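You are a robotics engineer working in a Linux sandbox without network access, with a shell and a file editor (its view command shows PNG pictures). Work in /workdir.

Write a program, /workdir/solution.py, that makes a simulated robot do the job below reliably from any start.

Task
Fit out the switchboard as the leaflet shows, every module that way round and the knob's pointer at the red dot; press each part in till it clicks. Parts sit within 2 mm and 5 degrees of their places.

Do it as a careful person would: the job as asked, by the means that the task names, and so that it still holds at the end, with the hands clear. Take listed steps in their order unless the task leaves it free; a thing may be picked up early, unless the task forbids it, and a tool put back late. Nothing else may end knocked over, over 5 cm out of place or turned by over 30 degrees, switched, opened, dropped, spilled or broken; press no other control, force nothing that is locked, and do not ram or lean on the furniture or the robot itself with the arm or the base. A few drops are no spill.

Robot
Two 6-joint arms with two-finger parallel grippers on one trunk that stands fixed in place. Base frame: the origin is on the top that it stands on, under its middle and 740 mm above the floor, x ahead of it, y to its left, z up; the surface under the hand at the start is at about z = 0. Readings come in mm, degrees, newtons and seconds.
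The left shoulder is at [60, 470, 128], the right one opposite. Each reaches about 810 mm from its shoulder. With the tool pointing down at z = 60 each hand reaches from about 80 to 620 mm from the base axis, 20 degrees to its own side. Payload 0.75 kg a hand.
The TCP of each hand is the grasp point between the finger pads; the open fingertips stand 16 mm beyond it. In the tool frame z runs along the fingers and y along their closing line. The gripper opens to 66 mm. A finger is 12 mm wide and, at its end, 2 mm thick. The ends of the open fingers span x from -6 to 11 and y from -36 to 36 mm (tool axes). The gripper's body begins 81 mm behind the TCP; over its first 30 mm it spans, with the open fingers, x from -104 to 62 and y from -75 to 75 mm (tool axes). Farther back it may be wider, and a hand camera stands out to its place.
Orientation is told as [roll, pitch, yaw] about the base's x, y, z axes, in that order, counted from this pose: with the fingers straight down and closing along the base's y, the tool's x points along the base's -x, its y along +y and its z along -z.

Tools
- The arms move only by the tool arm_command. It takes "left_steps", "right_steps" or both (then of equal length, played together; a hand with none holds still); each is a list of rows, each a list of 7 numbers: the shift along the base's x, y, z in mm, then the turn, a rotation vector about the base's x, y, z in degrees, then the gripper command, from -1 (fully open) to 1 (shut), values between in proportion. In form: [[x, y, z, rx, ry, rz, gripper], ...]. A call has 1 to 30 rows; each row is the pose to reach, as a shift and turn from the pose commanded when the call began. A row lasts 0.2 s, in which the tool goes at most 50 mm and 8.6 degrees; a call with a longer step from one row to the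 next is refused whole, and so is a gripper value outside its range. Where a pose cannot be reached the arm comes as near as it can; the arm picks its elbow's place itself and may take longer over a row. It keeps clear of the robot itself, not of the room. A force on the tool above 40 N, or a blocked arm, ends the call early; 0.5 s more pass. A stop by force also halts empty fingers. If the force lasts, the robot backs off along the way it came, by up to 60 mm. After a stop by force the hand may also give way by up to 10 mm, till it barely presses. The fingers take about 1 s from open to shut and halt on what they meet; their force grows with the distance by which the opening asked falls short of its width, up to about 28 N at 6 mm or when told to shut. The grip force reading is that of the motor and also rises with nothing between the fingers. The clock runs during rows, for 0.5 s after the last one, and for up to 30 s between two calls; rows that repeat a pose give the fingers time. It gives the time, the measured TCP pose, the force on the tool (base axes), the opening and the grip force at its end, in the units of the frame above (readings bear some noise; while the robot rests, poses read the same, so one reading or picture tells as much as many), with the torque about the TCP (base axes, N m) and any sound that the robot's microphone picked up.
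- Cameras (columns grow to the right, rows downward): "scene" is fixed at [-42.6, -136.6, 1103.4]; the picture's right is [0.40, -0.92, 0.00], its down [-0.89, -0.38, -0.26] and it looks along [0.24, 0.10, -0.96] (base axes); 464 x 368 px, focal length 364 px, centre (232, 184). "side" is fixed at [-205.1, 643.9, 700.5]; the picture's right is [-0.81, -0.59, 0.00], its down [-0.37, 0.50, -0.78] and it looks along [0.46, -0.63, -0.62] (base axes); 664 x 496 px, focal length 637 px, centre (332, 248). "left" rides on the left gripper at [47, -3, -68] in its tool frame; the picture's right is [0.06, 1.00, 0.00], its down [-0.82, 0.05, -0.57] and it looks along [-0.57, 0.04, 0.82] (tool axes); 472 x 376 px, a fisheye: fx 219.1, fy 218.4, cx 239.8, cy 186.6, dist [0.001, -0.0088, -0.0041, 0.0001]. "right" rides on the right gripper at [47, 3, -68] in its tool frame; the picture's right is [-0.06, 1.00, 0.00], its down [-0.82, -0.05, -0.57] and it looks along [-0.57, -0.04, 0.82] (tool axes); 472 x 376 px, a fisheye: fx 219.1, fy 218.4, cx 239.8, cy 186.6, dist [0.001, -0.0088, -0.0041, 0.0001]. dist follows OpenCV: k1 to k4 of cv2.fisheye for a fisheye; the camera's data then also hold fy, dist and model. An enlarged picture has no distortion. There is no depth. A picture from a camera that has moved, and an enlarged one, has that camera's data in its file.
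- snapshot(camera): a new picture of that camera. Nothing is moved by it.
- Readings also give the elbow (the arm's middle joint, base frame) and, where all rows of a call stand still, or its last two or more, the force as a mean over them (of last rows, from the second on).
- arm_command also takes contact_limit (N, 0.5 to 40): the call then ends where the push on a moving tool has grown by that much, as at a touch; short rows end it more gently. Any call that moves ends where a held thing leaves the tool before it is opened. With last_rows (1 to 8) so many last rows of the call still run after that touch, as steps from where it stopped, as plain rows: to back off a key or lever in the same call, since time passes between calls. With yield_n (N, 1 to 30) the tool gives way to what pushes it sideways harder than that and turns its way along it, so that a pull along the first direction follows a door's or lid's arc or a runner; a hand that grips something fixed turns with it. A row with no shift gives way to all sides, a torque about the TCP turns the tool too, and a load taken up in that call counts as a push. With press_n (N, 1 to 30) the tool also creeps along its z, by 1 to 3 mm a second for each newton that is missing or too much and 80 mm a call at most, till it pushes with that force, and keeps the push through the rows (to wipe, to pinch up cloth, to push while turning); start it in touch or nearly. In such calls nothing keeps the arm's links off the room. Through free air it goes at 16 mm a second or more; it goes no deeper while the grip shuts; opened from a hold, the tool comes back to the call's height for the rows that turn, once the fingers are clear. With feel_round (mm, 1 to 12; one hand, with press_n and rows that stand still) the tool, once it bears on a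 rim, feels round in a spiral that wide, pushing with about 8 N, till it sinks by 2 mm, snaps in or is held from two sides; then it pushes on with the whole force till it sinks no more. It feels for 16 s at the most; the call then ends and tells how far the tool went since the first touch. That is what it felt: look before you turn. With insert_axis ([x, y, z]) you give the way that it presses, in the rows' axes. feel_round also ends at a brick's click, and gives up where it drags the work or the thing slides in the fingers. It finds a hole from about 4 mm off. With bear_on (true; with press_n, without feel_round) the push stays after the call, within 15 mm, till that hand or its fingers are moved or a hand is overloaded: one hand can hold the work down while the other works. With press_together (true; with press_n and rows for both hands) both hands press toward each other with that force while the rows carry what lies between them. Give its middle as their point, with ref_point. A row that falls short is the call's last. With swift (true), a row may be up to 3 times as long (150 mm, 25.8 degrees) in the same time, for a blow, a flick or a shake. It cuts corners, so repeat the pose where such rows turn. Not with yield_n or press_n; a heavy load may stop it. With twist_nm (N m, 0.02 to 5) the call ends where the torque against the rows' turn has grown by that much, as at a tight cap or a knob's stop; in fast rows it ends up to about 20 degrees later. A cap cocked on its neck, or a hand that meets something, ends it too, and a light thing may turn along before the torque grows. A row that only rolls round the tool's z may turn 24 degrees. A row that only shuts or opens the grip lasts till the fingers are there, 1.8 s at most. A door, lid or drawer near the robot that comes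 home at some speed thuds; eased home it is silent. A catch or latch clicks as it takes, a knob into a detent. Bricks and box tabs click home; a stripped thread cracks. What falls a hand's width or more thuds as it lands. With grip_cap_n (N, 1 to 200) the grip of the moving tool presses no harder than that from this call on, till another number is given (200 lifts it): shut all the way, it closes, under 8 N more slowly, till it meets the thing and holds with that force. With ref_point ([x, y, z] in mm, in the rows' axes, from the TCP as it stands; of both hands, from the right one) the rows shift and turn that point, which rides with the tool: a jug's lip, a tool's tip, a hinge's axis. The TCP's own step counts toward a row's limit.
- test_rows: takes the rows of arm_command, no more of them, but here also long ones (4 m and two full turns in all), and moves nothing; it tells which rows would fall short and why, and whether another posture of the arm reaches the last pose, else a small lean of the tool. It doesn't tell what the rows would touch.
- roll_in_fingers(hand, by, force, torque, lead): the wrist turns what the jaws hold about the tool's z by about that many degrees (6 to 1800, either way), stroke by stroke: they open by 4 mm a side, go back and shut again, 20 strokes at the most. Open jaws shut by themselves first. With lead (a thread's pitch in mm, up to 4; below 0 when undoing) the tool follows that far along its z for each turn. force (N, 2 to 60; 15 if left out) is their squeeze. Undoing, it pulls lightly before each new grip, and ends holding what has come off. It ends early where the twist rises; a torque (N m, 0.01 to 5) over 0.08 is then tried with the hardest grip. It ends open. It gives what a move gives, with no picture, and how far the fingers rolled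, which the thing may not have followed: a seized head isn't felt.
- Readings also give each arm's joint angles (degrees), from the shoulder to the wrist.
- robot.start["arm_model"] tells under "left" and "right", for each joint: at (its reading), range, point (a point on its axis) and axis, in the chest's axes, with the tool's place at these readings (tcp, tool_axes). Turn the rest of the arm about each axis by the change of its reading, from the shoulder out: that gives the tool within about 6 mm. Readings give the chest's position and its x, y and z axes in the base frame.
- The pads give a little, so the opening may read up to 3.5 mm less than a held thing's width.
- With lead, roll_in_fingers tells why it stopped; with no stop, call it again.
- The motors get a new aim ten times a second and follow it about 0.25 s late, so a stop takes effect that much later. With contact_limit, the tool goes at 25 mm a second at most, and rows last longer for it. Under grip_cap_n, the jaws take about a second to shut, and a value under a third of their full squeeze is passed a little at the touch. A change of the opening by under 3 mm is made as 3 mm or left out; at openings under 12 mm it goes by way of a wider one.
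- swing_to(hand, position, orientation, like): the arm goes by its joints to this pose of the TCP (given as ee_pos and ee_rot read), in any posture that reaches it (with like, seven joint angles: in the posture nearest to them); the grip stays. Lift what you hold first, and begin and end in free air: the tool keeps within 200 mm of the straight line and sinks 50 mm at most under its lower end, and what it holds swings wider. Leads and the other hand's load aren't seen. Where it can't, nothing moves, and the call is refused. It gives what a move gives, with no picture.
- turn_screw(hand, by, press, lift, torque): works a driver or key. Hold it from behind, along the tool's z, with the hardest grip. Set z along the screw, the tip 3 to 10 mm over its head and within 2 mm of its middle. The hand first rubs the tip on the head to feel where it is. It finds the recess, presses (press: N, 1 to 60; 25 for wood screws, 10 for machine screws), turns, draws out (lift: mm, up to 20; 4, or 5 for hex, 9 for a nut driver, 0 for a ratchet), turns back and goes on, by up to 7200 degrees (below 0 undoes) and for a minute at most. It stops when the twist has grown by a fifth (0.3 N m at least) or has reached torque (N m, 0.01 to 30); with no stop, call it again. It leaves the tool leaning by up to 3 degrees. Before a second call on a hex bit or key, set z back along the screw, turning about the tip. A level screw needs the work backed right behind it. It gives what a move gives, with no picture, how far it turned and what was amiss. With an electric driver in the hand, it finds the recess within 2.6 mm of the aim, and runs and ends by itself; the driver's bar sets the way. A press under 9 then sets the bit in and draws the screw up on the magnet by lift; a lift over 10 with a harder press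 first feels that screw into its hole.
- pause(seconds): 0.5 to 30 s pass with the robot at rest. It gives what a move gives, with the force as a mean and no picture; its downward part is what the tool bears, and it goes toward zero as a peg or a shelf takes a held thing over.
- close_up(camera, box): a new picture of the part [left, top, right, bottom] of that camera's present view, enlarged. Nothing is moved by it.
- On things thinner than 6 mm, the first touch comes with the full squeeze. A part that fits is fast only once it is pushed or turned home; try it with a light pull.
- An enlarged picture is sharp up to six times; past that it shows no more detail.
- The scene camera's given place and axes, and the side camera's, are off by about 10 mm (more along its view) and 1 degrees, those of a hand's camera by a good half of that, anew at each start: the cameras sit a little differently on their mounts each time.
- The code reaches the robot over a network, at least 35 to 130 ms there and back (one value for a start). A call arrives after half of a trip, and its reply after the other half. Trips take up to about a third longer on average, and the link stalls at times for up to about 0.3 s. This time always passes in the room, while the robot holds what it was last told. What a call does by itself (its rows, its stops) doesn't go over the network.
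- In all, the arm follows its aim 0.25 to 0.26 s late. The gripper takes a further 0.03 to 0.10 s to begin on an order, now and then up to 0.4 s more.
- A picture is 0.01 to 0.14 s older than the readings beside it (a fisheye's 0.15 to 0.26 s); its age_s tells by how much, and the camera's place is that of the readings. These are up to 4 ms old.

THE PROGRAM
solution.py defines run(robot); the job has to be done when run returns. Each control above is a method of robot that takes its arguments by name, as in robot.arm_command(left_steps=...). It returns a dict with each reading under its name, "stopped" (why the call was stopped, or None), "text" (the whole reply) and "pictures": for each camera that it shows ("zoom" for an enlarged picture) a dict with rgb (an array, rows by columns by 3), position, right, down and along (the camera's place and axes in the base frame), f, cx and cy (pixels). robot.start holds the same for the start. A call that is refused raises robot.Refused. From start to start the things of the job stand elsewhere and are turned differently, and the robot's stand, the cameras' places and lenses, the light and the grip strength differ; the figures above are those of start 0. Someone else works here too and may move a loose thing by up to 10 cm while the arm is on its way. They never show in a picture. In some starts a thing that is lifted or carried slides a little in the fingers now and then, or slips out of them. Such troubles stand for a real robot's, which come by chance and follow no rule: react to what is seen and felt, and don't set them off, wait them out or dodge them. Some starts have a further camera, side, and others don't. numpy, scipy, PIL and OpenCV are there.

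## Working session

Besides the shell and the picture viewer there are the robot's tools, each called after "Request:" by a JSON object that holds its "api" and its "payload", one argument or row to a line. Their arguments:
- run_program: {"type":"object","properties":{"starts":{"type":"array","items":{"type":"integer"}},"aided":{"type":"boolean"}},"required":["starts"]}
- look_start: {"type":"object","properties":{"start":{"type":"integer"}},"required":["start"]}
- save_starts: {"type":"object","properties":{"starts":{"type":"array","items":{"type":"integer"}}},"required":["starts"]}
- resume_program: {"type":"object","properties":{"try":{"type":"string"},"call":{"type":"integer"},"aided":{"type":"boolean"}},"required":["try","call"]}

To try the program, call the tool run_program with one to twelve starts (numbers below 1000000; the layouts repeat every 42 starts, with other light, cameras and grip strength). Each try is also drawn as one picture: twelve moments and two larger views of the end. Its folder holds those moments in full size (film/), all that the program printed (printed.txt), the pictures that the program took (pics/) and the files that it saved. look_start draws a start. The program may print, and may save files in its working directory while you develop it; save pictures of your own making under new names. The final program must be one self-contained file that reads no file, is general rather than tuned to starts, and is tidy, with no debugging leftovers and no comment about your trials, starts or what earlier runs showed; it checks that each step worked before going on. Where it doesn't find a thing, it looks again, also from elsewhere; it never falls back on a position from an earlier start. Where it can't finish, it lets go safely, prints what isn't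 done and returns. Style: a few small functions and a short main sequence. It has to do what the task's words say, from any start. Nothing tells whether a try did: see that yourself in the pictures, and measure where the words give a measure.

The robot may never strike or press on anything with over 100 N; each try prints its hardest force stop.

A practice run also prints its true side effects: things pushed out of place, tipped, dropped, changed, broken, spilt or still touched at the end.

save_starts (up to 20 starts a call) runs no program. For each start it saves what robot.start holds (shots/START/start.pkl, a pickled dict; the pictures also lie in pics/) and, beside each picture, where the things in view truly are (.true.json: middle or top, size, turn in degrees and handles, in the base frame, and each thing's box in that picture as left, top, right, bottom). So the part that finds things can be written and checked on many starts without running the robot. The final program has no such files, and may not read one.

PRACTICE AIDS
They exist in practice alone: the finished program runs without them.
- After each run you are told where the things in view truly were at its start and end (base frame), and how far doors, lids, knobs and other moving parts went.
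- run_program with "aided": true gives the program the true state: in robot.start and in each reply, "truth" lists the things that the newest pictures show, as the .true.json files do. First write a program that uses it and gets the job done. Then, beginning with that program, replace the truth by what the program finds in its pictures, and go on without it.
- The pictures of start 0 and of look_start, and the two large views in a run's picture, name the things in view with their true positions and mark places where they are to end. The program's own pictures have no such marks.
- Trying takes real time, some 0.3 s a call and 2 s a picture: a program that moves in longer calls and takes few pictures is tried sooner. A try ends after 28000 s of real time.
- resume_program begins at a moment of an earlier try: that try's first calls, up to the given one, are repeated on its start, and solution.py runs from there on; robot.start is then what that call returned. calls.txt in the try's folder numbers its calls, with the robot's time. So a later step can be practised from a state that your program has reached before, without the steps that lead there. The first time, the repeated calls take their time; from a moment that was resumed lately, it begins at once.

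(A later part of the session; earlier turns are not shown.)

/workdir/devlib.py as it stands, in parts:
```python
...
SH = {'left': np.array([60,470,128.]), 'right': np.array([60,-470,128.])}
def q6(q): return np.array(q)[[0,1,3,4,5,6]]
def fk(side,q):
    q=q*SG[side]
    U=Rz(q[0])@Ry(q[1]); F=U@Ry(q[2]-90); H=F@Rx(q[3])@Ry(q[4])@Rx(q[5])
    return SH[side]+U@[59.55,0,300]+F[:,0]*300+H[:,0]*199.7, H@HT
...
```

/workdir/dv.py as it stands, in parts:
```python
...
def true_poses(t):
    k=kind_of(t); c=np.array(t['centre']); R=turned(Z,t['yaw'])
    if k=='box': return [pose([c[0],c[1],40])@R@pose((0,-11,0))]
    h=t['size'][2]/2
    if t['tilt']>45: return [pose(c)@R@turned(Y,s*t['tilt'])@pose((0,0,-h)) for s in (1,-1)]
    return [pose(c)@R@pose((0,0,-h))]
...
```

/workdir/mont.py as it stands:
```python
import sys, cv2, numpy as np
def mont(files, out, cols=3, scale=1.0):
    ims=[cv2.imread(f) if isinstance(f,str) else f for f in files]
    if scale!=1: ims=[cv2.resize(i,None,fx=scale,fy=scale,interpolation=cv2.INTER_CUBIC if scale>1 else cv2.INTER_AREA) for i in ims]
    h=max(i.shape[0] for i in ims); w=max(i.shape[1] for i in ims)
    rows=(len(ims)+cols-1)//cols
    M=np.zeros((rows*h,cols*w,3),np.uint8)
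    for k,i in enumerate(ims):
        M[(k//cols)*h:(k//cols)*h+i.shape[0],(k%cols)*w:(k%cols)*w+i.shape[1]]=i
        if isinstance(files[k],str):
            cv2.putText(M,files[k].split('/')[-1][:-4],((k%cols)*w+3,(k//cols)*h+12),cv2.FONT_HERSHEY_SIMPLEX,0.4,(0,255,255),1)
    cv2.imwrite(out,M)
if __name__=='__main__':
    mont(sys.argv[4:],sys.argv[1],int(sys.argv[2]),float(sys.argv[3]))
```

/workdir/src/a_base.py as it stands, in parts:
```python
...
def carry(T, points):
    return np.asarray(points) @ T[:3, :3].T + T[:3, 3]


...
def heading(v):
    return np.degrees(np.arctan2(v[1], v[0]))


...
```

```bash
cd /workdir; cat src/d_view.py dv.py devlib.py
```

```text
# ---------------------------------------------------------------- pictures

TABLE_RGB = np.array([100, 130, 95.])
# Per stuff: mean and spread of (log brightness, greenness, warmth).
COLOURS = np.array([
    [0.00, 0.26, 0.05, 0.35, 0.07, 0.10],
    [0.60, 0.00, 0.08, 0.30, 0.05, 0.12],
    [0.35, 0.00, 0.03, 0.30, 0.05, 0.10],
    [-0.50, 0.00, 0.05, 0.50, 0.05, 0.12],
    [-1.10, 0.00, 0.05, 0.55, 0.07, 0.15],
    [-0.15, -0.60, 1.20, 0.45, 0.25, 0.40],
    [-0.20, 0.05, -0.90, 0.45, 0.15, 0.35],
    [0.35, 0.20, 0.75, 0.35, 0.10, 0.25],
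    [-0.40, -0.12, 0.75, 0.50, 0.12, 0.30],
    [-0.90, -0.04, 0.30, 0.55, 0.09, 0.35]], np.float32)


def tint(rgb):
    r, g, b = np.moveaxis(np.log(rgb + 12), -1, 0)
    return np.stack([np.log((rgb.mean(-1) + 12) / 120), g - (r + b) / 2, r - b], -1)


def misfit(tints, stuff):
    """How badly colours suit a stuff, as a squared distance."""
    return (((tints - COLOURS[stuff, :3]) / COLOURS[stuff, 3:]) ** 2).sum(-1)


def suits(tints, stuff):
    return 1 / (1 + (misfit(tints, stuff) / 7) ** 2)


class View:
    """A picture, balanced on the table's green, and its camera's pose T."""

    def __init__(self, picture, T=None, gain=None):
        self.f = np.array([picture['f'], picture.get('fy', picture['f'])])
        self.centre = np.array([picture['cx'], picture['cy']]) - 0.5
        self.dist = picture.get('dist')
        self.told = np.eye(4)
        self.told[:3] = np.c_[picture['right'], picture['down'], picture['along'], picture['position']]
        self.told[:3, :3] = Rotation.from_matrix(self.told[:3, :3]).as_matrix()
        self.T = self.told if T is None else T
        rgb = picture['rgb'].astype(np.float32)
        few = rgb[::4, ::4].reshape(-1, 3)
        green = few[(few[:, 1] ** 2 > 1.35 * few[:, 0] * few[:, 2]) & (few[:, 1] > few.max(1) - 1) & (few[:, 1] > 40)]
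        self.gain = TABLE_RGB / np.median(green, 0) if gain is None and len(green) > 50 else gain
        self.rgb = rgb * np.float32(1 if self.gain is None else self.gain)
        self.size = np.array(rgb.shape[1::-1])

    def bent(self, angle):
        return angle * np.polyval([*self.dist[::-1], 1], angle ** 2)

    def pixels(self, points):
        p = carry(inv(self.T), points)
        if self.dist is None:
            return p[..., :2] / np.maximum(p[..., 2:], 1e-3) * self.f + self.centre
        angle = np.arctan2(np.linalg.norm(p[..., :2], axis=-1, keepdims=True), p[..., 2:])
        return unit(p[..., :2]) * self.bent(np.minimum(angle, 1.5)) * self.f + self.centre

    def rays(self, pixels):
        p = (pixels - self.centre) / self.f
        if self.dist is None:
            return unit(np.c_[p, np.ones(len(p))]) @ self.T[:3, :3].T
        angles = np.linspace(0, 1.5, 200)
        angle = np.interp(np.linalg.norm(p, axis=1), self.bent(angles), angles)
        return np.c_[unit(p) * np.sin(angle)[:, None], np.cos(angle)] @ self.T[:3, :3].T

    def shows(self, pixels, margin=3):
        inside = ((pixels > margin) & (pixels < self.size - 1 - margin)).all(-1)
        if self.dist is not None:
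            inside &= np.linalg.norm((pixels - self.centre) / self.f, axis=-1) < 1.02
        return inside

    def colours(self, pixels):
        return cv2.remap(self.rgb, pixels.astype(np.float32), None, cv2.INTER_LINEAR,
                         borderMode=cv2.BORDER_REPLICATE)


# ---------------------------------------------------------------- fitting a shape's outlines to a picture

def outline(view, shape, T, others):
    """Visible points of the shape's outlines: place, outward image normal, stuff inside and outside."""
    eye, rims = view.T[:3, 3], shape.rims
    sight = unit(rims[:, :3] - carry(inv(T), eye))
    out = unit(np.cross(rims[:, 3:6], sight))
    out *= np.sign(((rims[:, 6:9] + rims[:, 9:12]) * out).sum(1))[:, None]
    points = rims[:, :3] + out * rims[:, 12:]
    pixels = view.pixels(carry(T, points))
    keep = ((rims[:, 6:9] * sight).sum(1) * (rims[:, 9:12] * sight).sum(1) < 0) & view.shows(pixels)
    index = np.flatnonzero(keep)
    points, pixels, inner = points[keep], pixels[keep], shape.stuffs[shape.owners[keep]]
    along = unit(view.pixels(carry(T, points + 0.1 * rims[keep, 3:6])) - pixels)
    normal = np.c_[along[:, 1], -along[:, 0]]
    normal *= np.sign(((view.pixels(carry(T, points + 0.1 * out[keep])) - pixels) * normal).sum(1))[:, None]
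    distance = np.linalg.norm(carry(T, points) - eye, axis=1)
    span = (1.5 + 0.3 * view.f[0] / distance)[:, None]
    rays = view.rays(np.vstack([pixels - span * normal, pixels + span * normal]))
    depth, stuff = (a.reshape(2, -1) for a in stuff_along([(shape, T)] + others, eye, rays))
    slack = 1.5 + 6 * span[:, 0] * distance / view.f[0]
    seen = (stuff[0] == inner) & (stuff[1] != inner) & (depth.min(0) > distance - slack)
    return index[seen], points[seen], pixels[seen], normal[seen], inner[seen], stuff[1][seen]


def edges(view, pixels, normal, inner, outer, reach):
    """How far along each normal the wanted change of colour lies, and how clear it is (0 to 1)."""
    s = np.arange(-reach - 3, reach + 4)
    line = pixels[:, None] + s[:, None] * normal[:, None]
    aside = 1.2 * np.c_[normal[:, 1], -normal[:, 0]][:, None]
    rgb = sum(view.colours(line + k * aside) for k in (-1, 0, 1)) / 3
    tints = tint(rgb)
    own, other = suits(tints, inner[:, None]), suits(tints, outer[:, None])
    slope = np.linalg.norm(rgb[:, 2:] - rgb[:, :-2], axis=2)
    before, here, after = slope[:, 1:-3], slope[:, 2:-2], slope[:, 3:-1]
    clear = here / (here + 12) * own[:, :-6] * np.maximum(other, 0.5 * (1 - own))[:, 6:]
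    clear *= (here >= before) & (here >= after)
    rows, best = np.arange(len(pixels)), (clear * np.exp(-(s[3:-3] / reach) ** 2)).argmax(1)
    a, b, c = before[rows, best], here[rows, best], after[rows, best]
    return s[3:-3][best] + np.clip((a - c) / (2 * (a + c - 2 * b) - 1e-6), -0.5, 0.5), clear[rows, best]


def fit(views, shape, T, others=(), sigma=(20, 20, 20, 10, 10, 10), reaches=(16, 10, 6, 4, 3), start=None):
    """The pose near T (spread `sigma`) whose outlines lie on the edges, and the share of them that do."""
    wanted, sigma, share = T, np.array(sigma, float), 0.0
    T = T if start is None else start
    for reach in reaches:
        found = []
        for view in views:
            _, points, pixels, normal, inner, outer = outline(view, shape, T, list(others))
            if len(points):
                off, clear = edges(view, pixels, normal, inner, outer, reach)
                found.append((view, points, pixels + off[:, None] * normal, normal, clear))
        if sum(len(f[1]) for f in found) < 15:
            return T, 0.0
        clear = np.concatenate([f[4] for f in found])

        def gaps(T):
            return np.concatenate([((v.pixels(carry(T, p)) - u) * n).sum(1) for v, p, u, n, _ in found])

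        gap = gaps(T)
        J = np.stack([(gaps(stepped(T, 0.01 * d)) - gap) / 0.01 for d in np.eye(6)], 1)
        d, prior = np.zeros(6), step(wanted, T)
        for soft in np.geomspace(reach, max(0.6, reach / 6), 6):
            w = clear / (1 + ((gap + J @ d) / soft) ** 2) ** 2 / (2 * soft) ** 2
            d = -np.linalg.solve(J.T @ (J * w[:, None]) + np.diag(sigma ** -2), J.T @ (w * gap) + prior / sigma ** 2)
        T = stepped(T, d)
        share = np.mean(np.minimum(1, clear / 0.2) * (np.abs(gap + J @ d) < 1.8))
    return T, share


# dev helpers: load the sources into one namespace
import glob, pickle, json, sys, time
for _f in sorted(glob.glob('/workdir/src/*.py')): exec(compile(open(_f).read(), _f, 'exec'))
from mont import mont
np.set_printoptions(precision=2, suppress=True, linewidth=170)
def draw(view, items, scale=1, others=(), img=None):
    im = np.clip(view.rgb[..., ::-1],0,255).astype('u1').copy() if img is None else img
    if img is None and scale != 1: im = cv2.resize(im, None, fx=scale, fy=scale, interpolation=cv2.INTER_CUBIC)
    for shape, T in items:
        _, p, u, n, a, b = outline(view, shape, T, list(others))
        for x in u: cv2.circle(im, tuple(np.round(((x + .5) * scale - .5)*8).astype(int)), 6, (255, 0, 255), -1, cv2.LINE_AA, 3)
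    return im
KIND={'light':'light','bell':'bell','power':'power','socket':'socket','fuse':'fuse','fan':'regulator','regulator':'knob','cover':'frame','switch':'box'}
def kind_of(t): return KIND[t['name'].split()[0]]
def true_poses(t):
    k=kind_of(t); c=np.array(t['centre']); R=turned(Z,t['yaw'])
    if k=='box': return [pose([c[0],c[1],40])@R@pose((0,-11,0))]
    h=t['size'][2]/2
    if t['tilt']>45: return [pose(c)@R@turned(Y,s*t['tilt'])@pose((0,0,-h)) for s in (1,-1)]
    return [pose(c)@R@pose((0,0,-h))]
def tool_of(e):
    T=np.eye(4); T[:3,:3]=e['R']; T[:3,3]=e['p']; return T
from scipy.spatial import cKDTree
def bundle(obs, names, iters=3, reach=4, verbose=True):
    """obs: list of dict(views, kind, T, others, sigma[, subs]); refines G[names] and the poses."""
    for it in range(iters):
        S0=build(); SS=[]
        for n in names:
            G[n]+=0.02; SS.append(build()); G[n]-=0.02
        kinds={o['kind'] for o in obs}|{k for o in obs for k,_ in o.get('subs',[])}
        maps={}
        for k in kinds:
            key=lambda r: np.c_[r[:,:3],(r[:,6:9]+r[:,9:12])*2]
            maps[k]=[S[k].rims[cKDTree(key(S[k].rims)).query(key(S0[k].rims))[1]]-S0[k].rims for S in SS]
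        H=np.diag([1/25.]*len(names)); g=np.zeros(len(names)); res=[]
        for o in obs:
            subs=o.get('subs',[(o['kind'],np.eye(4))]); rows=[]
            for rep in range(2):
              rows=[]
              for i,(k,P) in enumerate(subs):
                T=o['T']@P; oth=list(o['others'])+[(S0[kk],o['T']@PP) for j,(kk,PP) in enumerate(subs) if j!=i]
                for v in o['views']:
                    idx,p,u,n,a,b=outline(v,S0[k],T,oth)
                    if 'keep' in o:
                        m=o['keep'](p); idx,p,u,n,a,b=[x[m] for x in (idx,p,u,n,a,b)]
                    if len(p)<3: continue
                    off,c=edges(v,u,n,a,b,reach)
                    f=lambda TT,pp: ((v.pixels(carry(TT@P,pp))-u)*n).sum(1)
                    Jp=np.stack([f(stepped(o['T'],0.01*d),p)/0.01 for d in np.eye(6)],1)
                    r=S0[k].rims[idx]; outv=(p-r[:,:3])/np.maximum(r[:,12:],1e-9)
                    Js=np.stack([f(o['T'],p+m[idx,:3]+outv*m[idx,12:])/0.02 for m in maps[k]],1) if rep else np.zeros((len(p),len(names)))
                    rows.append(np.c_[Jp,Js,-off,c])
              if not rows: break
              A=np.vstack(rows); J=A[:,:-2]; r=A[:,-2]; w=A[:,-1]/(1+(r/(reach/3))**2)**2
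              HH=J.T@(J*w[:,None]); gg=J.T@(w*r); HH[:6,:6]+=np.diag(np.array(o['sigma'],float)**-2)
              if 'T0' in o: gg[:6]+=step(o['T0'],o['T'])*np.array(o['sigma'],float)**-2
              o['T']=stepped(o['T'],-np.linalg.solve(HH[:6,:6],gg[:6]))
            if not rows: continue
            K=np.linalg.solve(HH[:6,:6],HH[:6,6:]); H+=HH[6:,6:]-HH[6:,:6]@K; g+=gg[6:]-K.T@gg[:6]
            res.append(np.median(np.abs(r[A[:,-1]>0.1])) if (A[:,-1]>0.1).any() else 9)
        d=-np.linalg.solve(H,g)
        for n,x in zip(names,d): G[n]+=x
        if verbose: print('res',np.round(np.median(res),3),' '.join(f'{n}={G[n]:.2f}' for n in names))
    print('sd',' '.join(f'{n}={s:.2f}' for n,s in zip(names,np.sqrt(np.diag(np.linalg.inv(H))))))
    SHAPES.update(build())
def fingers_of(tool,gap): return [(SHAPES['finger'],tool@pose((0,gap/2,0))),(SHAPES['finger'],tool@turned(Z,180)@pose((0,gap/2,0)))]
import numpy as np, time, pickle
from scipy.spatial.transform import Rotation as Rot
np.set_printoptions(precision=2, suppress=True, linewidth=160)
R0 = np.diag([-1., 1., -1.])
def rpy(r): return Rot.from_euler('xyz', r, degrees=True).as_matrix() @ R0
def rotvec(R): return Rot.from_matrix(R).as_rotvec(degrees=True)
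def rot(v): return Rot.from_rotvec(v, degrees=True).as_matrix()
LOG=[]
class Arm:
    def __init__(s, robot, side):
        s.robot, s.side = robot, side
        s.read(robot.start); s.cp, s.cR = s.p.copy(), s.R.copy(); s.g = -1
    def read(s, r):
        s.r=r
        s.p = np.array(r[s.side+'_ee_pos']); s.R = rpy(r[s.side+'_ee_rot']); s.q=np.array(r[s.side+'_joint angles'])
        s.f=np.array(r[s.side+'_force']); s.gap=r[s.side+'_finger_gap']
    def rows(s, dp, dr, step=40, turn=8, hold=1):
        n = max(1, int(np.ceil(max(np.linalg.norm(dp)/step, np.linalg.norm(dr)/turn))))
        return [list(dp*k/n)+list(dr*k/n)+[s.g] for k in list(range(1,n+1))+[n]*hold]
    def cmd(s, p=None, R=None, g=None, step=40, hold=1, **kw):
        if g is not None: s.g=g
        p = s.cp if p is None else np.array(p,float); R = s.cR if R is None else R
        dp, dr = p-s.cp, rotvec(R@s.cR.T)
        n = max(np.linalg.norm(dp)/step, np.linalg.norm(dr)/8)
        if n>28:
            s.cmd(s.cp+dp/2, rot(dr/2)@s.cR, step=step, hold=0, **kw); return s.cmd(p,R,step=step,hold=hold,**kw)
        r = s.robot.arm_command(**{s.side+'_steps': s.rows(dp,dr,step,hold=hold)}, **kw)
        s.cp, s.cR = p, R
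        s.read(r)
        if r['stopped']: print('STOP', r['stopped'])
        return r
    def show(s, tag=''):
        print(tag, s.side, 't',s.r['time'],'cmd', s.cp, 'err', s.p-s.cp, rotvec(s.R@s.cR.T), 'q', s.q, 'f', s.f, 'gap', s.gap)
    def snap(s, box=None, tag=''):
        r = s.robot.snapshot(camera=s.side) if box is None else s.robot.close_up(camera=s.side, box=box)
        p = r['pictures'][s.side if box is None else 'zoom']
        LOG.append(dict(tag=tag, side=s.side, pic=p, p=s.p, R=s.R, q=s.q, gap=s.gap, box=box, truth=r.get('truth'), cp=s.cp, cR=s.cR))
        return p
def save(name='log.pkl'): pickle.dump(LOG, open(name,'wb'))
def Rx(a): return rot([a,0,0])
def Ry(a): return rot([0,a,0])
def Rz(a): return rot([0,0,a])
HT = np.array([[0,0,1.],[0,1,0],[-1,0,0]])   # tool axes in hand axes
SG = {'left': np.array([-1,1,1,-1,1,-1]), 'right': np.ones(6)}
SH = {'left': np.array([60,470,128.]), 'right': np.array([60,-470,128.])}
def q6(q): return np.array(q)[[0,1,3,4,5,6]]
def fk(side,q):
    q=q*SG[side]
    U=Rz(q[0])@Ry(q[1]); F=U@Ry(q[2]-90); H=F@Rx(q[3])@Ry(q[4])@Rx(q[5])
    return SH[side]+U@[59.55,0,300]+F[:,0]*300+H[:,0]*199.7, H@HT
def ik(side,p,R):
    w=p-R[:,2]*199.7-SH[side]; r=np.hypot(w[0],w[1]); d=np.linalg.norm(w); a=np.hypot(59.55,300)
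    if d>a+299: return None
    q0=np.degrees(np.arctan2(w[1],w[0]))
    up=np.arctan2(r,w[2])-np.arccos((a*a+d*d-300**2)/(2*a*d))
    e=np.array([np.sin(up),np.cos(up)])*a
    q1=np.degrees(up-np.arctan2(59.55,300)); fp=np.degrees(np.arctan2(e[1]-w[2],r-e[0]))
    M=(Rz(q0)@Ry(fp)).T@R@HT.T
    w3=Rot.from_matrix(M).as_euler('XYX',degrees=True)
    return np.array([q0,q1,fp-q1+90,*w3])*SG[side]
def feas(side,p,R):
    q=ik(side,np.array(p,float),R)
    return q is not None and -100<q[1]<66 and 6<q[2]<172 and abs(q[3])<120 and 15<q[4]<122 and abs(q[5])<168
```

View /workdir/start0/pics/000_scene.png

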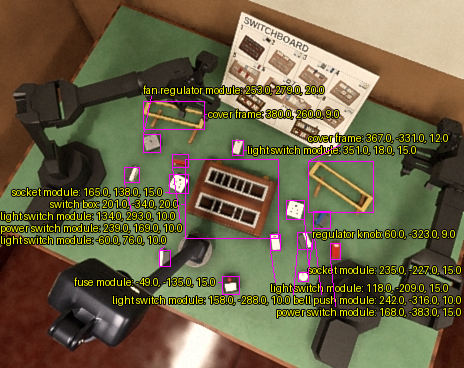

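View /workdir/start0/pics/000_side.png

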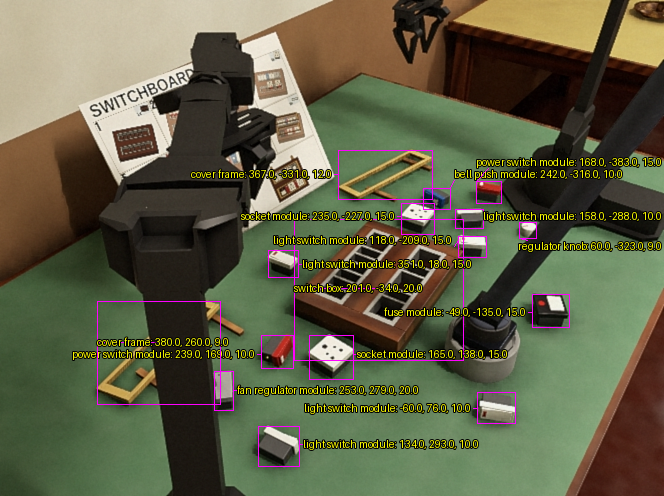

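```bash
cd /workdir; cat exp2.py; cat t4.py; cat t3.py; ls v | head -80; python3 -c "
import pickle
s=pickle.load(open('shots/0/start.pkl','rb'))
print(s.keys())
import json
print(json.dumps(json.load(open('shots/0/pics/000_scene.true.json')))[:3500])
"; ls shots/0 shots/0/pics
```

```text
def goj(A,p,R):
    q0=ik(A.side,A.cp,A.cR); q1=ik(A.side,np.array(p,float),R)
    n=int(np.ceil(np.abs(q1-q0).max()/90))
    for k in range(1,n+1):
        A.cmd(*fk(A.side,q0+(q1-q0)*k/n),hold=int(k==n))
def run(robot):
    rng=np.random.default_rng(1)
    T=robot.start['truth']
    box=[t for t in T if t['name']=='switch box'][0]
    arms={s:Arm(robot,s) for s in ('left','right')}
    for s,A in arms.items():
        sg=1 if s=='left' else -1
        goj(A,[330,470*sg,230],rpy([0,0,0]))
    r=robot.snapshot(camera='scene'); T=r['truth']; LOG.append(dict(tag='scene',pic=r['pictures']['scene'],truth=T))
    for x in (0,150,300):
        for y in (0,120,240):
            r=robot.close_up(camera='scene',box=[x,y,x+164,y+128]); LOG.append(dict(tag='scene',pic=r['pictures']['zoom'],truth=T))
    for s,A in arms.items():
        sg=1 if s=='left' else -1
        n=0
        for k in range(400):
            p=np.array(box['centre'])+[rng.uniform(-90,30),rng.uniform(-90,90),rng.uniform(60,130)]
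            tl=25 if n>=14 else 0
            R=rpy([rng.uniform(-tl,tl),rng.uniform(-tl,tl),rng.uniform(-180,180)])
            if not feas(s,p,R) or not feas(s,[*p[:2],170],R) or np.hypot(*p[:2])<170: continue
            goj(A,[*p[:2],170],R); goj(A,p,R); 
            A.snap(tag='box'); LOG[-1]['f']=A.f; n+=1
            if n%4==0: A.snap([120,70,360,280],tag='boxz')
            if n==20: break
        goj(A,[*A.cp[:2],170],A.cR)
        for t in T:
            c=np.array(t['centre'])
            if t['name']=='switch box' or c[1]*sg<0 or np.hypot(*c[:2])<150: continue
            for k in range(50):
                R=rpy([0,0,rng.uniform(-180,180)]); p=np.array([c[0],c[1],70])
                if feas(s,p,R) and feas(s,[*p[:2],130],R) and abs(ik(s,p,R)[5])<100: break
            else: continue
            goj(A,[*p[:2],130],R); goj(A,p,R)
            A.snap(tag='part'); LOG[-1]['thing']=t
            A.snap([150,70,330,220],tag='partz'); LOG[-1]['thing']=t
            goj(A,[*p[:2],130],R)
        goj(A,[330,470*sg,230],rpy([0,0,0]))
        for g in (1,0.3,-0.36,-1):
            A.cmd(g=g,hold=5); A.snap(tag='fing'); A.snap([150,110,330,240],tag='fingz')
    save()
from dv import *
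import devlib as D
from scipy.optimize import least_squares
out=pickle.load(open('calib.pkl','rb'))
def FK(side,q):
    p,R=D.fk(side,q); T=np.eye(4); T[:3,:3]=R; T[:3,3]=p; return T
def torq(side,q):
    # gravity torque shapes
    qq=q*D.SG[side]
    U=D.Rz(qq[0])@D.Ry(qq[1]); F=U@D.Ry(qq[2]-90); W=F@D.Rx(qq[3]); H=W@D.Ry(qq[4])
    e=U@[59.55,0,300]; w=e+F[:,0]*300; m=[(e/2,0.8),(e+F[:,0]*130,0.6),(w,0.2),(w+H[:,0]*90,0.7)]
    g=np.array([0,0,-9.8e-3]); t=lambda o,ax,ms: sum(np.cross(p-o,g*k)@ax for p,k in ms)
    return np.array([0,t(0*e,U[:,1],m),t(e,U[:,1],m[1:]),t(w,F[:,0],m[3:])*D.SG[side][3],t(w,W[:,1],m[3:]),0])
for (s,side),(O,TB) in out.items():
    for o in O:
        o['qq']=D.ik(side,o['tool'][:3,3],o['tool'][:3,:3]); o['tq']=torq(side,o['qq']); o['sg']=np.clip((o['cq']-o['qq'])/0.2,-1,1)
    for name,use in (('offs',[]),('+sag',['sag']),('+sag+play',['sag','play']),('+sag+scale',['sag','scale']),('all',['sag','play','scale'])):
        def res(x):
            r=[]
            for o in O:
                q=o['qq']+x[:6]+('sag' in use)*x[15:21]*o['tq']+('play' in use)*x[21:27]*o['sg']+('scale' in use)*x[27:33]*(o['qq']-O[0]['qq'])/100
                cam=FK(side,q)@pose(x[6:9],x[9:12])@o['mount']
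                B=stepped(TB,np.array([x[12],x[13],0,0,0,x[14]]))
                r.append(step(B@inv(TB)@o['cam'],cam)*[1,1,1,3,3,3])
            return np.r_[np.concatenate(r),x[:6]/5,x[6:9]/5,x[9:12]/1,x[12:15]/0.4,x[15:]/2]
        f=least_squares(res,np.zeros(33)); r=f.fun[:6*len(O)].reshape(-1,6)/[1,1,1,3,3,3]
        print(s,side,name,'rms',r.std(0))
        if name in('offs','all'): print('    off',f.x[:6],'mount',f.x[6:12],'\n    sag',f.x[15:21],'play',f.x[21:27],'scale',f.x[27:33]) if name=='all' else 0
from dv import *
import devlib as D
from scipy.optimize import least_squares
out={}
for s in (8,21,24):
    L=pickle.load(open(f'runs/008_start{s}/log.pkl','rb'))
    TB=true_poses([t for t in L[0]['truth'] if t['name']=='switch box'][0])[0]
    for side in ('left','right'):
        O=[]; last=TB
        for i,e in enumerate(L):
            if e['tag']=='box' and e['side']==side:
                v=View(e['pic']); fing=fingers_of(tool_of(e),66); best=(0,None)
                for k in range(12):
                    st=last if k==0 else stepped(last,np.r_[np.random.randn(3)*8,0,0,0])
                    T,sh=fit([v],SHAPES['box'],TB,fing,sigma=[50]*3+[20]*3,reaches=(24,16,10,6,4,3,3),start=st)
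                    if sh>best[0]: best=(sh,T)
                    if sh>0.9: break
                sh,T=best
                if sh<0.85: print('bad',s,i,sh); continue
                last=T
                O.append(dict(q=D.q6(e['q']),tool=tool_of(e),cam=TB@inv(T)@v.told,mount=inv(tool_of(e))@v.told,told=v.told,cq=D.ik(side,e['cp'],e['cR']),f=e['f']))
        out[s,side]=(O,TB)
pickle.dump(out,open('calib.pkl','wb'))
O,TB=out[21,'left']
for o in O: print(o['q'], step(o['told'],o['cam']), o['q']-o['cq'])
a.png
b.png
c.png
sc0.png
sc1.png
sc2.png
sc3.png
dict_keys(['stopped', 'text', 'time', 'left_ee_pos', 'left_ee_rot', 'left_force', 'left_wrist_torque', 'left_finger_gap', 'left_gripper_force', 'left_joint angles', 'left_elbow', 'right_ee_pos', 'right_ee_rot', 'right_force', 'right_wrist_torque', 'right_finger_gap', 'right_gripper_force', 'right_joint angles', 'right_elbow', 'chest position', 'chest axes', 'pictures', 'arm_model'])
{"time_s": 0.0, "things": [{"name": "switch box", "centre": [201.0, -34.0, 20.0], "size": [240.0, 198.0, 40.0], "yaw": -85.0, "tilt": 0, "foot_top_z": [0.0, 40.0], "box": [185, 159, 278, 238]}, {"name": "light switch module", "centre": [118.0, -209.0, 15.0], "size": [22.0, 45.0, 29.0], "yaw": -59.0, "tilt": 0, "foot_top_z": [0.0, 29.0], "box": [270, 234, 280, 250]}, {"name": "light switch module", "centre": [351.0, 18.0, 15.0], "size": [22.0, 45.0, 29.0], "yaw": -84.0, "tilt": 0, "foot_top_z": [0.0, 29.0], "box": [232, 140, 243, 155]}, {"name": "light switch module", "centre": [134.0, 293.0, 10.0], "size": [22.0, 45.0, 29.0], "yaw": 96.0, "tilt": 84, "foot_top_z": [-2.0, 23.0], "box": [124, 167, 139, 182]}, {"name": "bell push module", "centre": [242.0, -316.0, 10.0], "size": [22.0, 45.0, 29.0], "yaw": -103.0, "tilt": 84, "foot_top_z": [-2.0,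 23.0], "box": [313, 211, 330, 228]}, {"name": "light switch module", "centre": [-60.0, 76.0, 10.0], "size": [22.0, 45.0, 29.0], "yaw": -67.0, "tilt": 84, "foot_top_z": [-2.0, 23.0], "box": [159, 250, 170, 266]}, {"name": "light switch module", "centre": [158.0, -288.0, 10.0], "size": [22.0, 45.0, 29.0], "yaw": 132.0, "tilt": 84, "foot_top_z": [-2.0, 23.0], "box": [297, 232, 312, 249]}, {"name": "fan regulator module", "centre": [253.0, 279.0, 20.0], "size": [45.0, 45.0, 40.0], "yaw": 45.0, "tilt": 0, "foot_top_z": [0.0, 40.0], "box": [143, 134, 160, 152]}, {"name": "fuse module", "centre": [-49.0, -135.0, 15.0], "size": [45.0, 45.0, 29.0], "yaw": -58.0, "tilt": 0, "foot_top_z": [0.0, 29.0], "box": [222, 276, 239, 294]}, {"name": "power switch module", "centre": [239.0, 169.0, 10.0], "size": [22.0, 45.0, 29.0], "yaw": 12.0, "tilt": 84, "foot_top_z": [-2.0, 23.0], "box": [172, 154, 188, 167]}, {"name": "socket module", "centre": [235.0, -227.0, 15.0], "size": [45.0, 45.0, 29.0], "yaw": -85.0, "tilt": 0, "foot_top_z": [0.0, 29.0], "box": [286, 200, 304, 219]}, {"name": "power switch module", "centre": [168.0, -383.0, 15.0], "size": [22.0, 45.0, 29.0], "yaw": -72.0, "tilt": 0, "foot_top_z": [0.0, 29.0], "box": [330, 243, 340, 259]}, {"name": "socket module", "centre": [165.0, 138.0, 15.0], "size": [45.0, 45.0, 29.0], "yaw": -94.0, "tilt": 0, "foot_top_z": [0.0, 29.0], "box": [169, 174, 188, 193]}, {"name": "regulator knob", "centre": [60.0, -323.0, 9.0], "size": [27.0, 26.0, 17.0], "yaw": -46.0, "tilt": 0, "foot_top_z": [0.0, 17.0], "box": [298, 272, 308, 281]}, {"name": "cover frame", "centre": [380.0, 260.0, 9.0], "size": [206.0, 59.0, 8.0], "yaw": -81.0, "tilt": 9, "foot_top_z": [0.0, 17.0], "box": [143, 101, 204, 129]}, {"name": "cover frame", "centre": [367.0, -331.0,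 12.0], "size": [206.0, 59.0, 8.0], "yaw": -104.0, "tilt": 7, "foot_top_z": [0.0, 24.0], "box": [308, 161, 373, 212]}]}
shots/0:
pics
start.pkl

shots/0/pics:
000_left.json
000_left.png
000_left.true.json
000_right.json
000_right.png
000_right.true.json
000_scene.json
000_scene.png
000_scene.true.json
000_side.json
000_side.png
000_side.true.json
```

```bash
cd /workdir; cat > t8.py <<'EOF'
from dv import *
import devlib as D
for s in range(42):
    st=pickle.load(open(f'shots/{s}/start.pkl','rb'))
    th={}
    for cam in ('scene','side','left','right'):
        try:
            for t in json.load(open(f'shots/{s}/pics/000_{cam}.true.json'))['things']: th[(t['name'],tuple(t['centre']))]=t
        except FileNotFoundError: pass
    th=list(th.values())
    B=true_poses([t for t in th if t['name']=='switch box'][0])[0]
    pl=[(x,43) for x in (-78.75,-56.25,-33.75,-11.25,11.25,33.75,67.5)]+[(x,-43) for x in (-67.5,-33.75,0,33.75,67.5)]
    P=carry(B,[(x,y,0) for x,y in pl])
    d=np.array([np.linalg.norm(P[:,:2]-D.SH[k][:2],axis=1) for k in ('left','right')])
    Q=np.array([t['centre'] for t in th if t['name']!='switch box'])
    e=np.array([np.linalg.norm(Q[:,:2]-D.SH[k][:2],axis=1) for k in ('left','right')])
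    err=max(np.linalg.norm(D.fk(k,D.q6(st[k+'_joint angles']))[0]-st[k+'_ee_pos']) for k in ('left','right'))
    print(s,len(th),'box',B[:2,3].round(),round(heading(B[:3,0])),'bays best-arm max',d.min(0).max().round(),'L',d[0].min().round(),d[0].max().round(),'R',d[1].min().round(),d[1].max().round(),'parts',e.min(0).min().round(),e.min(0).max().round(),'mast',np.linalg.norm(Q[:,:2],axis=1).min().round(),'fk',round(err,1))
EOF
python3 t8.py
```

```text
0 16 box [190. -35.] -85 bays best-arm max 498.0 L 449.0 596.0 R 376.0 543.0 parts 139.0 538.0 mast 97.0 fk 0.6
1 16 box [ 280. -136.] -83 bays best-arm max 488.0 L 570.0 721.0 R 321.0 488.0 parts 135.0 593.0 mast 116.0 fk 0.5
2 16 box [324.  14.] -91 bays best-arm max 559.0 L 447.0 607.0 R 472.0 641.0 parts 138.0 473.0 mast 133.0 fk 0.7
3 16 box [373. -74.] -4 bays best-arm max 579.0 L 550.0 702.0 R 432.0 579.0 parts 158.0 490.0 mast 91.0 fk 0.6
4 16 box [357. -67.] 26 bays best-arm max 578.0 L 570.0 663.0 R 421.0 580.0 parts 203.0 439.0 mast 118.0 fk 0.7
5 16 box [356.  18.] 5 bays best-arm max 581.0 L 468.0 611.0 R 497.0 646.0 parts 227.0 454.0 mast 182.0 fk 0.5
6 16 box [378. -10.] 86 bays best-arm max 582.0 L 496.0 655.0 R 470.0 639.0 parts 176.0 449.0 mast 158.0 fk 0.7
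7 16 box [320.  50.] -90 bays best-arm max 546.0 L 414.0 574.0 R 502.0 671.0 parts 200.0 454.0 mast 127.0 fk 0.4
8 16 box [220.  -0.] -90 bays best-arm max 502.0 L 419.0 575.0 R 419.0 585.0 parts 157.0 420.0 mast 102.0 fk 0.7
9 16 box [318. -10.] -101 bays best-arm max 553.0 L 466.0 624.0 R 450.0 616.0 parts 143.0 400.0 mast 124.0 fk 0.6
10 16 box [304. -15.] 86 bays best-arm max 538.0 L 463.0 623.0 R 427.0 596.0 parts 148.0 432.0 mast 100.0 fk 0.4
11 16 box [194.  35.] -175 bays best-arm max 516.0 L 403.0 518.0 R 462.0 588.0 parts 158.0 381.0 mast 134.0 fk 0.6
12 16 box [351. -53.] 155 bays best-arm max 565.0 L 518.0 687.0 R 458.0 565.0 parts 206.0 445.0 mast 99.0 fk 0.7
13 16 box [211. -26.] -171 bays best-arm max 491.0 L 471.0 577.0 R 401.0 540.0 parts 221.0 513.0 mast 160.0 fk 0.5
14 16 box [318.  49.] -119 bays best-arm max 546.0 L 425.0 566.0 R 512.0 658.0 parts 170.0 442.0 mast 123.0 fk 0.7
15 16 box [292.  44.] 157 bays best-arm max 529.0 L 406.0 574.0 R 521.0 612.0 parts 178.0 443.0 mast 124.0 fk 0.6
16 16 box [318.  -0.] 111 bays best-arm max 550.0 L 465.0 611.0 R 454.0 613.0 parts 162.0 427.0 mast 134.0 fk 0.6
17 16 box [357.  52.] -86 bays best-arm max 573.0 L 433.0 593.0 R 521.0 690.0 parts 165.0 463.0 mast 152.0 fk 0.5
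18 16 box [294. -51.] -90 bays best-arm max 541.0 L 492.0 650.0 R 400.0 570.0 parts 132.0 590.0 mast 121.0 fk 0.5
19 16 box [255.  32.] -96 bays best-arm max 520.0 L 399.0 559.0 R 463.0 626.0 parts 205.0 476.0 mast 159.0 fk 0.4
20 16 box [342.  53.] -90 bays best-arm max 560.0 L 423.0 583.0 R 514.0 684.0 parts 227.0 457.0 mast 101.0 fk 0.6
21 16 box [307.  15.] -3 bays best-arm max 539.0 L 442.0 591.0 R 480.0 613.0 parts 191.0 445.0 mast 108.0 fk 0.7
22 16 box [308. -54.] -91 bays best-arm max 552.0 L 500.0 659.0 R 405.0 574.0 parts 165.0 476.0 mast 142.0 fk 0.5
23 16 box [293.  55.] -80 bays best-arm max 547.0 L 398.0 554.0 R 495.0 664.0 parts 186.0 446.0 mast 111.0 fk 0.4
24 16 box [274.   8.] -89 bays best-arm max 533.0 L 430.0 589.0 R 444.0 613.0 parts 147.0 403.0 mast 115.0 fk 0.6
25 16 box [322.  16.] 90 bays best-arm max 547.0 L 444.0 604.0 R 462.0 632.0 parts 197.0 486.0 mast 174.0 fk 0.4
26 16 box [215.  34.] -91 bays best-arm max 509.0 L 385.0 541.0 R 451.0 615.0 parts 190.0 382.0 mast 131.0 fk 0.6
27 16 box [243.  10.] 96 bays best-arm max 508.0 L 419.0 572.0 R 424.0 594.0 parts 164.0 480.0 mast 136.0 fk 0.6
28 16 box [297.  61.] -88 bays best-arm max 544.0 L 393.0 553.0 R 502.0 671.0 parts 175.0 568.0 mast 131.0 fk 0.4
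29 16 box [261. -36.] -81 bays best-arm max 523.0 L 470.0 620.0 R 399.0 568.0 parts 234.0 513.0 mast 102.0 fk 0.3
30 16 box [258. -53.] 179 bays best-arm max 531.0 L 497.0 631.0 R 397.0 531.0 parts 164.0 440.0 mast 168.0 fk 0.4
31 16 box [384. -66.] 87 bays best-arm max 598.0 L 546.0 706.0 R 429.0 598.0 parts 149.0 450.0 mast 91.0 fk 0.6
32 16 box [343.  35.] 98 bays best-arm max 569.0 L 440.0 599.0 R 490.0 658.0 parts 144.0 419.0 mast 121.0 fk 0.5
33 16 box [320. -50.] -90 bays best-arm max 554.0 L 502.0 661.0 R 414.0 584.0 parts 197.0 455.0 mast 163.0 fk 0.3
34 16 box [270. -15.] -170 bays best-arm max 518.0 L 474.0 593.0 R 428.0 576.0 parts 177.0 439.0 mast 225.0 fk 0.5
35 16 box [365. -22.] -175 bays best-arm max 577.0 L 512.0 655.0 R 467.0 618.0 parts 193.0 449.0 mast 122.0 fk 0.7
36 16 box [350. -10.] -88 bays best-arm max 574.0 L 481.0 641.0 R 463.0 633.0 parts 191.0 494.0 mast 166.0 fk 0.3
37 16 box [ 276. -168.] -85 bays best-arm max 460.0 L 598.0 750.0 R 292.0 460.0 parts 151.0 500.0 mast 105.0 fk 0.4
38 16 box [335. -69.] 23 bays best-arm max 566.0 L 561.0 656.0 R 406.0 566.0 parts 160.0 465.0 mast 140.0 fk 0.5
39 16 box [319. -46.] -89 bays best-arm max 549.0 L 498.0 657.0 R 417.0 586.0 parts 220.0 474.0 mast 175.0 fk 0.4
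40 16 box [344.  81.] -78 bays best-arm max 561.0 L 403.0 561.0 R 540.0 708.0 parts 149.0 453.0 mast 128.0 fk 0.5
41 16 box [320. -50.] -90 bays best-arm max 554.0 L 502.0 661.0 R 414.0 584.0 parts 209.0 488.0 mast 165.0 fk 0.6
```

```bash
cd /workdir; cat t6.py; cat t7.py; cat mont.py; python3 - <<'EOF'
import pickle
L=pickle.load(open('runs/008_start8/log.pkl','rb'))
print([(i,e['thing']['name'][:6],e['thing']['tilt']) for i,e in enumerate(L) if e['tag']=='partz'])
s=pickle.load(open('shots/0/start.pkl','rb'))
print(s['text'][:1500]); print(s['arm_model']['left'])
print({k:v for k,v in s['pictures']['left'].items() if k!='rgb'})
EOF
```

```text
from dv import *
import devlib as D
from scipy.optimize import least_squares
out=pickle.load(open('calib.pkl','rb'))
def FK(side,q):
    p,R=D.fk(side,q); T=np.eye(4); T[:3,:3]=R; T[:3,3]=p; return T
cal={}
for (s,side),(O,TB) in out.items():
    for o in O: o['qq']=D.ik(side,o['tool'][:3,3],o['tool'][:3,:3])
    def res(x):
        r=[step(stepped(TB,np.array([x[12],x[13],0,0,0,x[14]]))@inv(TB)@o['cam'],FK(side,o['qq']+x[:6])@pose(x[6:9],x[9:12])@o['mount'])*[1,1,1,3,3,3] for o in O]
        return np.r_[np.concatenate(r),x[:6]/3,x[6:9]/5,x[9:12]/1,x[12:15]/0.3]
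    cal[s,side]=least_squares(res,np.zeros(15)).x
obs=[]; ims=[]
for s in (8,21,24):
    L=pickle.load(open(f'runs/008_start{s}/log.pkl','rb'))
    for i,e in enumerate(L):
        if e['tag'] in('partz','part'):
            k=kind_of(e['thing'])
            if (k=='frame')!=(e['tag']=='part'): continue
            x=cal[s,e['side']]; v=View(e['pic']); tool=tool_of(e); true=FK(e['side'],D.ik(e['side'],e['p'],e['R'])+x[:6])
            v.T=true@pose(x[6:9],x[9:12])@inv(tool)@v.told
            fing=fingers_of(true,66); best=(0,None,None)
            for T0 in true_poses(e['thing']):
              for a in ([0] if k!='frame' else [-9,0,9]):
                T,sh=fit([v],SHAPES[k],T0,fing,sigma=(5,5,5,5,5,5),reaches=(24,16,10,6,4,4),start=T0@turned(X,a))
                if sh>best[0]: best=(sh,T,T0)
            sh,T,T0=best
            if T is None: continue
            print(s,k,round(sh,2),step(T0,T))
            if sh>0.4: obs.append(dict(views=[v],kind=k,T=T,T0=T0,others=fing,sigma=[3,3,3,5,5,5],tag=(s,i)))
exec(open("t6b.py").read())
#**o,'others':[P for _,P in o['others']]} for o in obs],open('pobs.pkl','wb'))
pickle.dump(cal,open('cal.pkl','wb'))
from dv import *
import devlib as D
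from scipy.optimize import least_squares
exec(open('t4.py').read().split('for (s,side)')[0].split("out=pickle")[1].split('\n',1)[1])
for s in (23,2):
    L=pickle.load(open(f'runs/010_start{s}/log.pkl','rb')); st=pickle.load(open(f'shots/{s}/start.pkl','rb'))
    L=[e for e in L if e['tag'].startswith('sag')]
    for e in L:
        e['tq']=torq('right',e['qm']); e['sg']=1 if e['tag']=='sag+' else -1; e['T']=FK('right',e['q'])
    def res(x):
        r=[]
        for e in L:
            T=pose(x[:3])@e['T']@pose(turn=x[3:6]); u=D.ik('right',T[:3,3],T[:3,:3])
            r.append(u+x[6:12]*e['tq']-e['sg']*(x[12:18]+x[18:24]*np.abs(e['tq']))-e['qm'])
        return np.r_[np.concatenate(r),x/100]
    f=least_squares(res,np.zeros(24)); x=f.x
    print(s,'rms',f.fun[:-24].reshape(-1,6).std(0),'\ncmd0',x[:6],'\nsag',x[6:12],'\nfric',x[12:18],'\nload',x[18:24])
    p0=np.array(st['right_ee_pos']); R0=D.rpy(st['right_ee_rot']); q=D.ik('right',p0,R0); print('tq0',torq('right',q),'start',p0,st['right_ee_rot'],'u0-q0',D.ik('right',p0+x[:3],R0@D.rot(x[3:6]))-q)
    print('tq range',np.min([e['tq'] for e in L],0),np.max([e['tq'] for e in L],0))
import sys, cv2, numpy as np
def mont(files, out, cols=3, scale=1.0):
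    ims=[cv2.imread(f) if isinstance(f,str) else f for f in files]
    if scale!=1: ims=[cv2.resize(i,None,fx=scale,fy=scale,interpolation=cv2.INTER_CUBIC if scale>1 else cv2.INTER_AREA) for i in ims]
    h=max(i.shape[0] for i in ims); w=max(i.shape[1] for i in ims)
    rows=(len(ims)+cols-1)//cols
    M=np.zeros((rows*h,cols*w,3),np.uint8)
    for k,i in enumerate(ims):
        M[(k//cols)*h:(k//cols)*h+i.shape[0],(k%cols)*w:(k%cols)*w+i.shape[1]]=i
        if isinstance(files[k],str):
            cv2.putText(M,files[k].split('/')[-1][:-4],((k%cols)*w+3,(k//cols)*h+12),cv2.FONT_HERSHEY_SIMPLEX,0.4,(0,255,255),1)
    cv2.imwrite(out,M)
if __name__=='__main__':
    mont(sys.argv[4:],sys.argv[1],int(sys.argv[2]),float(sys.argv[3]))
[(36, 'light ', 84), (38, 'light ', 84), (40, 'light ', 84), (42, 'fan re', 0), (44, 'power ', 84), (46, 'cover ', 9), (81, 'light ', 84), (83, 'bell p', 0), (85, 'light ', 84), (87, 'socket', 0), (89, 'power ', 84), (91, 'regula', 0), (93, 'cover ', 7)]
time: 0.0
left_ee_pos: [325.0, 141.1, 223.3]
left_ee_rot: [0.5, 0.4, -0.1]
left_force: [-0.2, 0.3, 0.1]
left_wrist_torque: [0.06, 0.0, -0.02]
left_finger_gap: 66.0
left_gripper_force: 0.0
left_joint angles: [51.1, 12.9, 0.0, 74.0, 0.0, 93.7, 51.0]
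left_elbow: [139.1, 372.2, 407.1]
right_ee_pos: [396.0, -470.1, 218.1]
right_ee_rot: [-0.1, 0.5, 0.3]
right_force: [0.6, 0.1, 0.0]
right_wrist_torque: [-0.02, 0.01, 0.01]
right_finger_gap: 66.0
right_gripper_force: 0.0
right_joint angles: [0.1, -4.1, 0.0, 96.7, -0.1, 88.0, -0.2]
right_elbow: [98.1, -470.0, 431.1]
chest position: [0.1, -0.2, 127.9]
chest axes: [[1.0, 0.0, 0.0], [0.0, 1.0, 0.0], [0.0, 0.0, 1.0]]
{'at': [51.13, 12.95, 0.01, 74.03, 0.03, 93.74, 51.01], 'range': [[-175.0, 175.0], [-104.0, 70.0], [0.0, 0.0], [2.0, 178.0], [-175.0, 175.0], [-105.0, 126.0], [-175.0, 175.0]], 'point': [[60.0, 470.0, -48.0], [60.0, 470.0, 0.0], [60.0, 470.0, 0.0], [138.6, 372.5, 279.1], [263.9, 217.0, 289.6], [326.6, 139.2, 294.9], [325.8, 140.2, 190.2]], 'axis': [[0.0, 0.0, -1.0], [0.7786, 0.6276, 0.0], [0.0, 0.0, 0.0], [0.7786, 0.6276, 0.0], [-0.6267, 0.7775, -0.0528], [0.7786, 0.6276, -0.0005], [0.0082, -0.0094, 0.9999]], 'slides': [False, False, False, False, False, False, False], 'tcp': [325.1, 141.1, 95.2], 'tool_axes': [[-1.0, 0.0013, 0.0074], [0.0014, 1.0, 0.0094], [-0.0074, 0.0094, -0.9999]]}
{'position': array([279.1, 138.4, 292.4]), 'right': array([-0.0582,  0.9982,  0.0105]), 'down': array([0.8216, 0.0419, 0.5686]), 'along': array([ 0.5671,  0.0418, -0.8226]), 'f': 219.1, 'cx': 239.8, 'cy': 186.6, 'fy': 218.4, 'dist': array([ 0.001 , -0.0088, -0.0041,  0.0001]), 'model': 'fisheye', 'age_s': 0.198}
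```

```bash
cd /workdir; cat t5.py; cat t2.py | head -30; python3 - <<'EOF'
import pickle, numpy as np
np.set_printoptions(precision=2, suppress=True, linewidth=170)
for k,v in pickle.load(open('cal.pkl','rb')).items(): print(k,v)
EOF
```

```text
from dv import *
import devlib as D
out=pickle.load(open('calib.pkl','rb'))
for k in [(8,'left'),(24,'right')]:
    O,TB=out[k]; print(k)
    for o in sorted(O,key=lambda o:o['q'][5]):
        p,R=D.fk(k[1],o['cq']); print(o['q'],o['q']-o['cq'],o['tool'][:3,3]-p,o['f'])
from dv import *
obs=[]; fobs=[]
for s in (8,21,24):
    L=pickle.load(open(f'runs/008_start{s}/log.pkl','rb'))
    TB=true_poses([t for t in L[0]['truth'] if t['name']=='switch box'][0])[0]
    for i,e in enumerate(L):
        if e['tag']=='box':
            v=View(e['pic']); fing=fingers_of(tool_of(e),66)
            T,sh=fit([v],SHAPES['box'],TB,fing,reaches=(24,16,10,6,4,3))
            if sh<0.85: print('bad',s,i,sh); continue
            vs=[v]+([View(L[i+1]['pic'])] if L[i+1]['tag']=='boxz' else [])
            obs.append(dict(views=vs,kind='box',T=T,others=fing,sigma=[50]*6))
        if e['tag']=='fingz' and e['gap']>10:
            v=View(e['pic']); tool=tool_of(e); g=e['gap']
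            T,sh=fit([v],Shape(*[Piece(BLACK,carry(P,SHAPES['finger'].corners)) for _,P in fingers_of(np.eye(4),g)]),tool,sigma=(5,5,5,.5,.5,.5),reaches=(30,20,10,6))
            fobs.append(dict(views=[v],kind='finger',T=T,T0=tool,others=[],sigma=[4,4,4,.4,.4,.4],subs=[('finger',P) for _,P in fingers_of(np.eye(4),g)],keep=lambda p:p[:,2]>-14))
bundle(obs,'BW BH GL GW GY bay rib pitch Bb'.split(),4,3)
bundle([o for o in obs if len(o['views'])>1 and o['views'].pop(0)],'BW BH GL GW GY bay rib pitch Bb'.split(),3,3)
bundle(fobs,'tx0 tx1 tt ux0 ux1 uy0 uy1'.split(),3,10)
bundle(fobs,'tx0 tx1 tt ux0 ux1 uy0 uy1'.split(),4,4)
ims=[]
for o in fobs: print(step(np.eye(4),inv(o['T0'])@o['T']))
for o in fobs[:6]: ims.append(draw(o['views'][0],[(SHAPES['finger'],o['T']@P) for _,P in o['subs']]))
mont(ims,'v/a.png',3)
(8, 'left') [ 0.01 -0.65  0.88  1.93 -2.25  2.36  1.89  0.74  0.28 -0.07 -0.87 -0.26  0.22 -0.45 -0.53]
(8, 'right') [-1.39 -0.05 -0.36  2.27  1.79  0.84 -0.18 -0.05 -6.59  0.51 -0.38  0.09 -0.07 -0.   -0.52]
(21, 'left') [-2.4  -0.67  0.39  5.91  0.76  0.28  7.41 -1.6  -4.55  0.38  0.67 -0.03  0.06 -0.17  0.25]
(21, 'right') [ 0.47 -0.05  0.49 -0.66 -1.08  3.63  1.36  2.12  6.42  0.9  -0.42  0.4   0.06  0.09  0.08]
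(24, 'left') [-0.72 -0.94  0.77  3.52 -1.56 -2.13  1.93 -3.13  0.62  0.3  -0.26  0.24  0.17 -0.29 -0.27]
(24, 'right') [ 0.42  0.61 -0.91 -1.74  0.53  0.4   3.23 -2.28 -1.26  0.33  0.16  0.04 -0.12 -0.22 -0.2 ]
```

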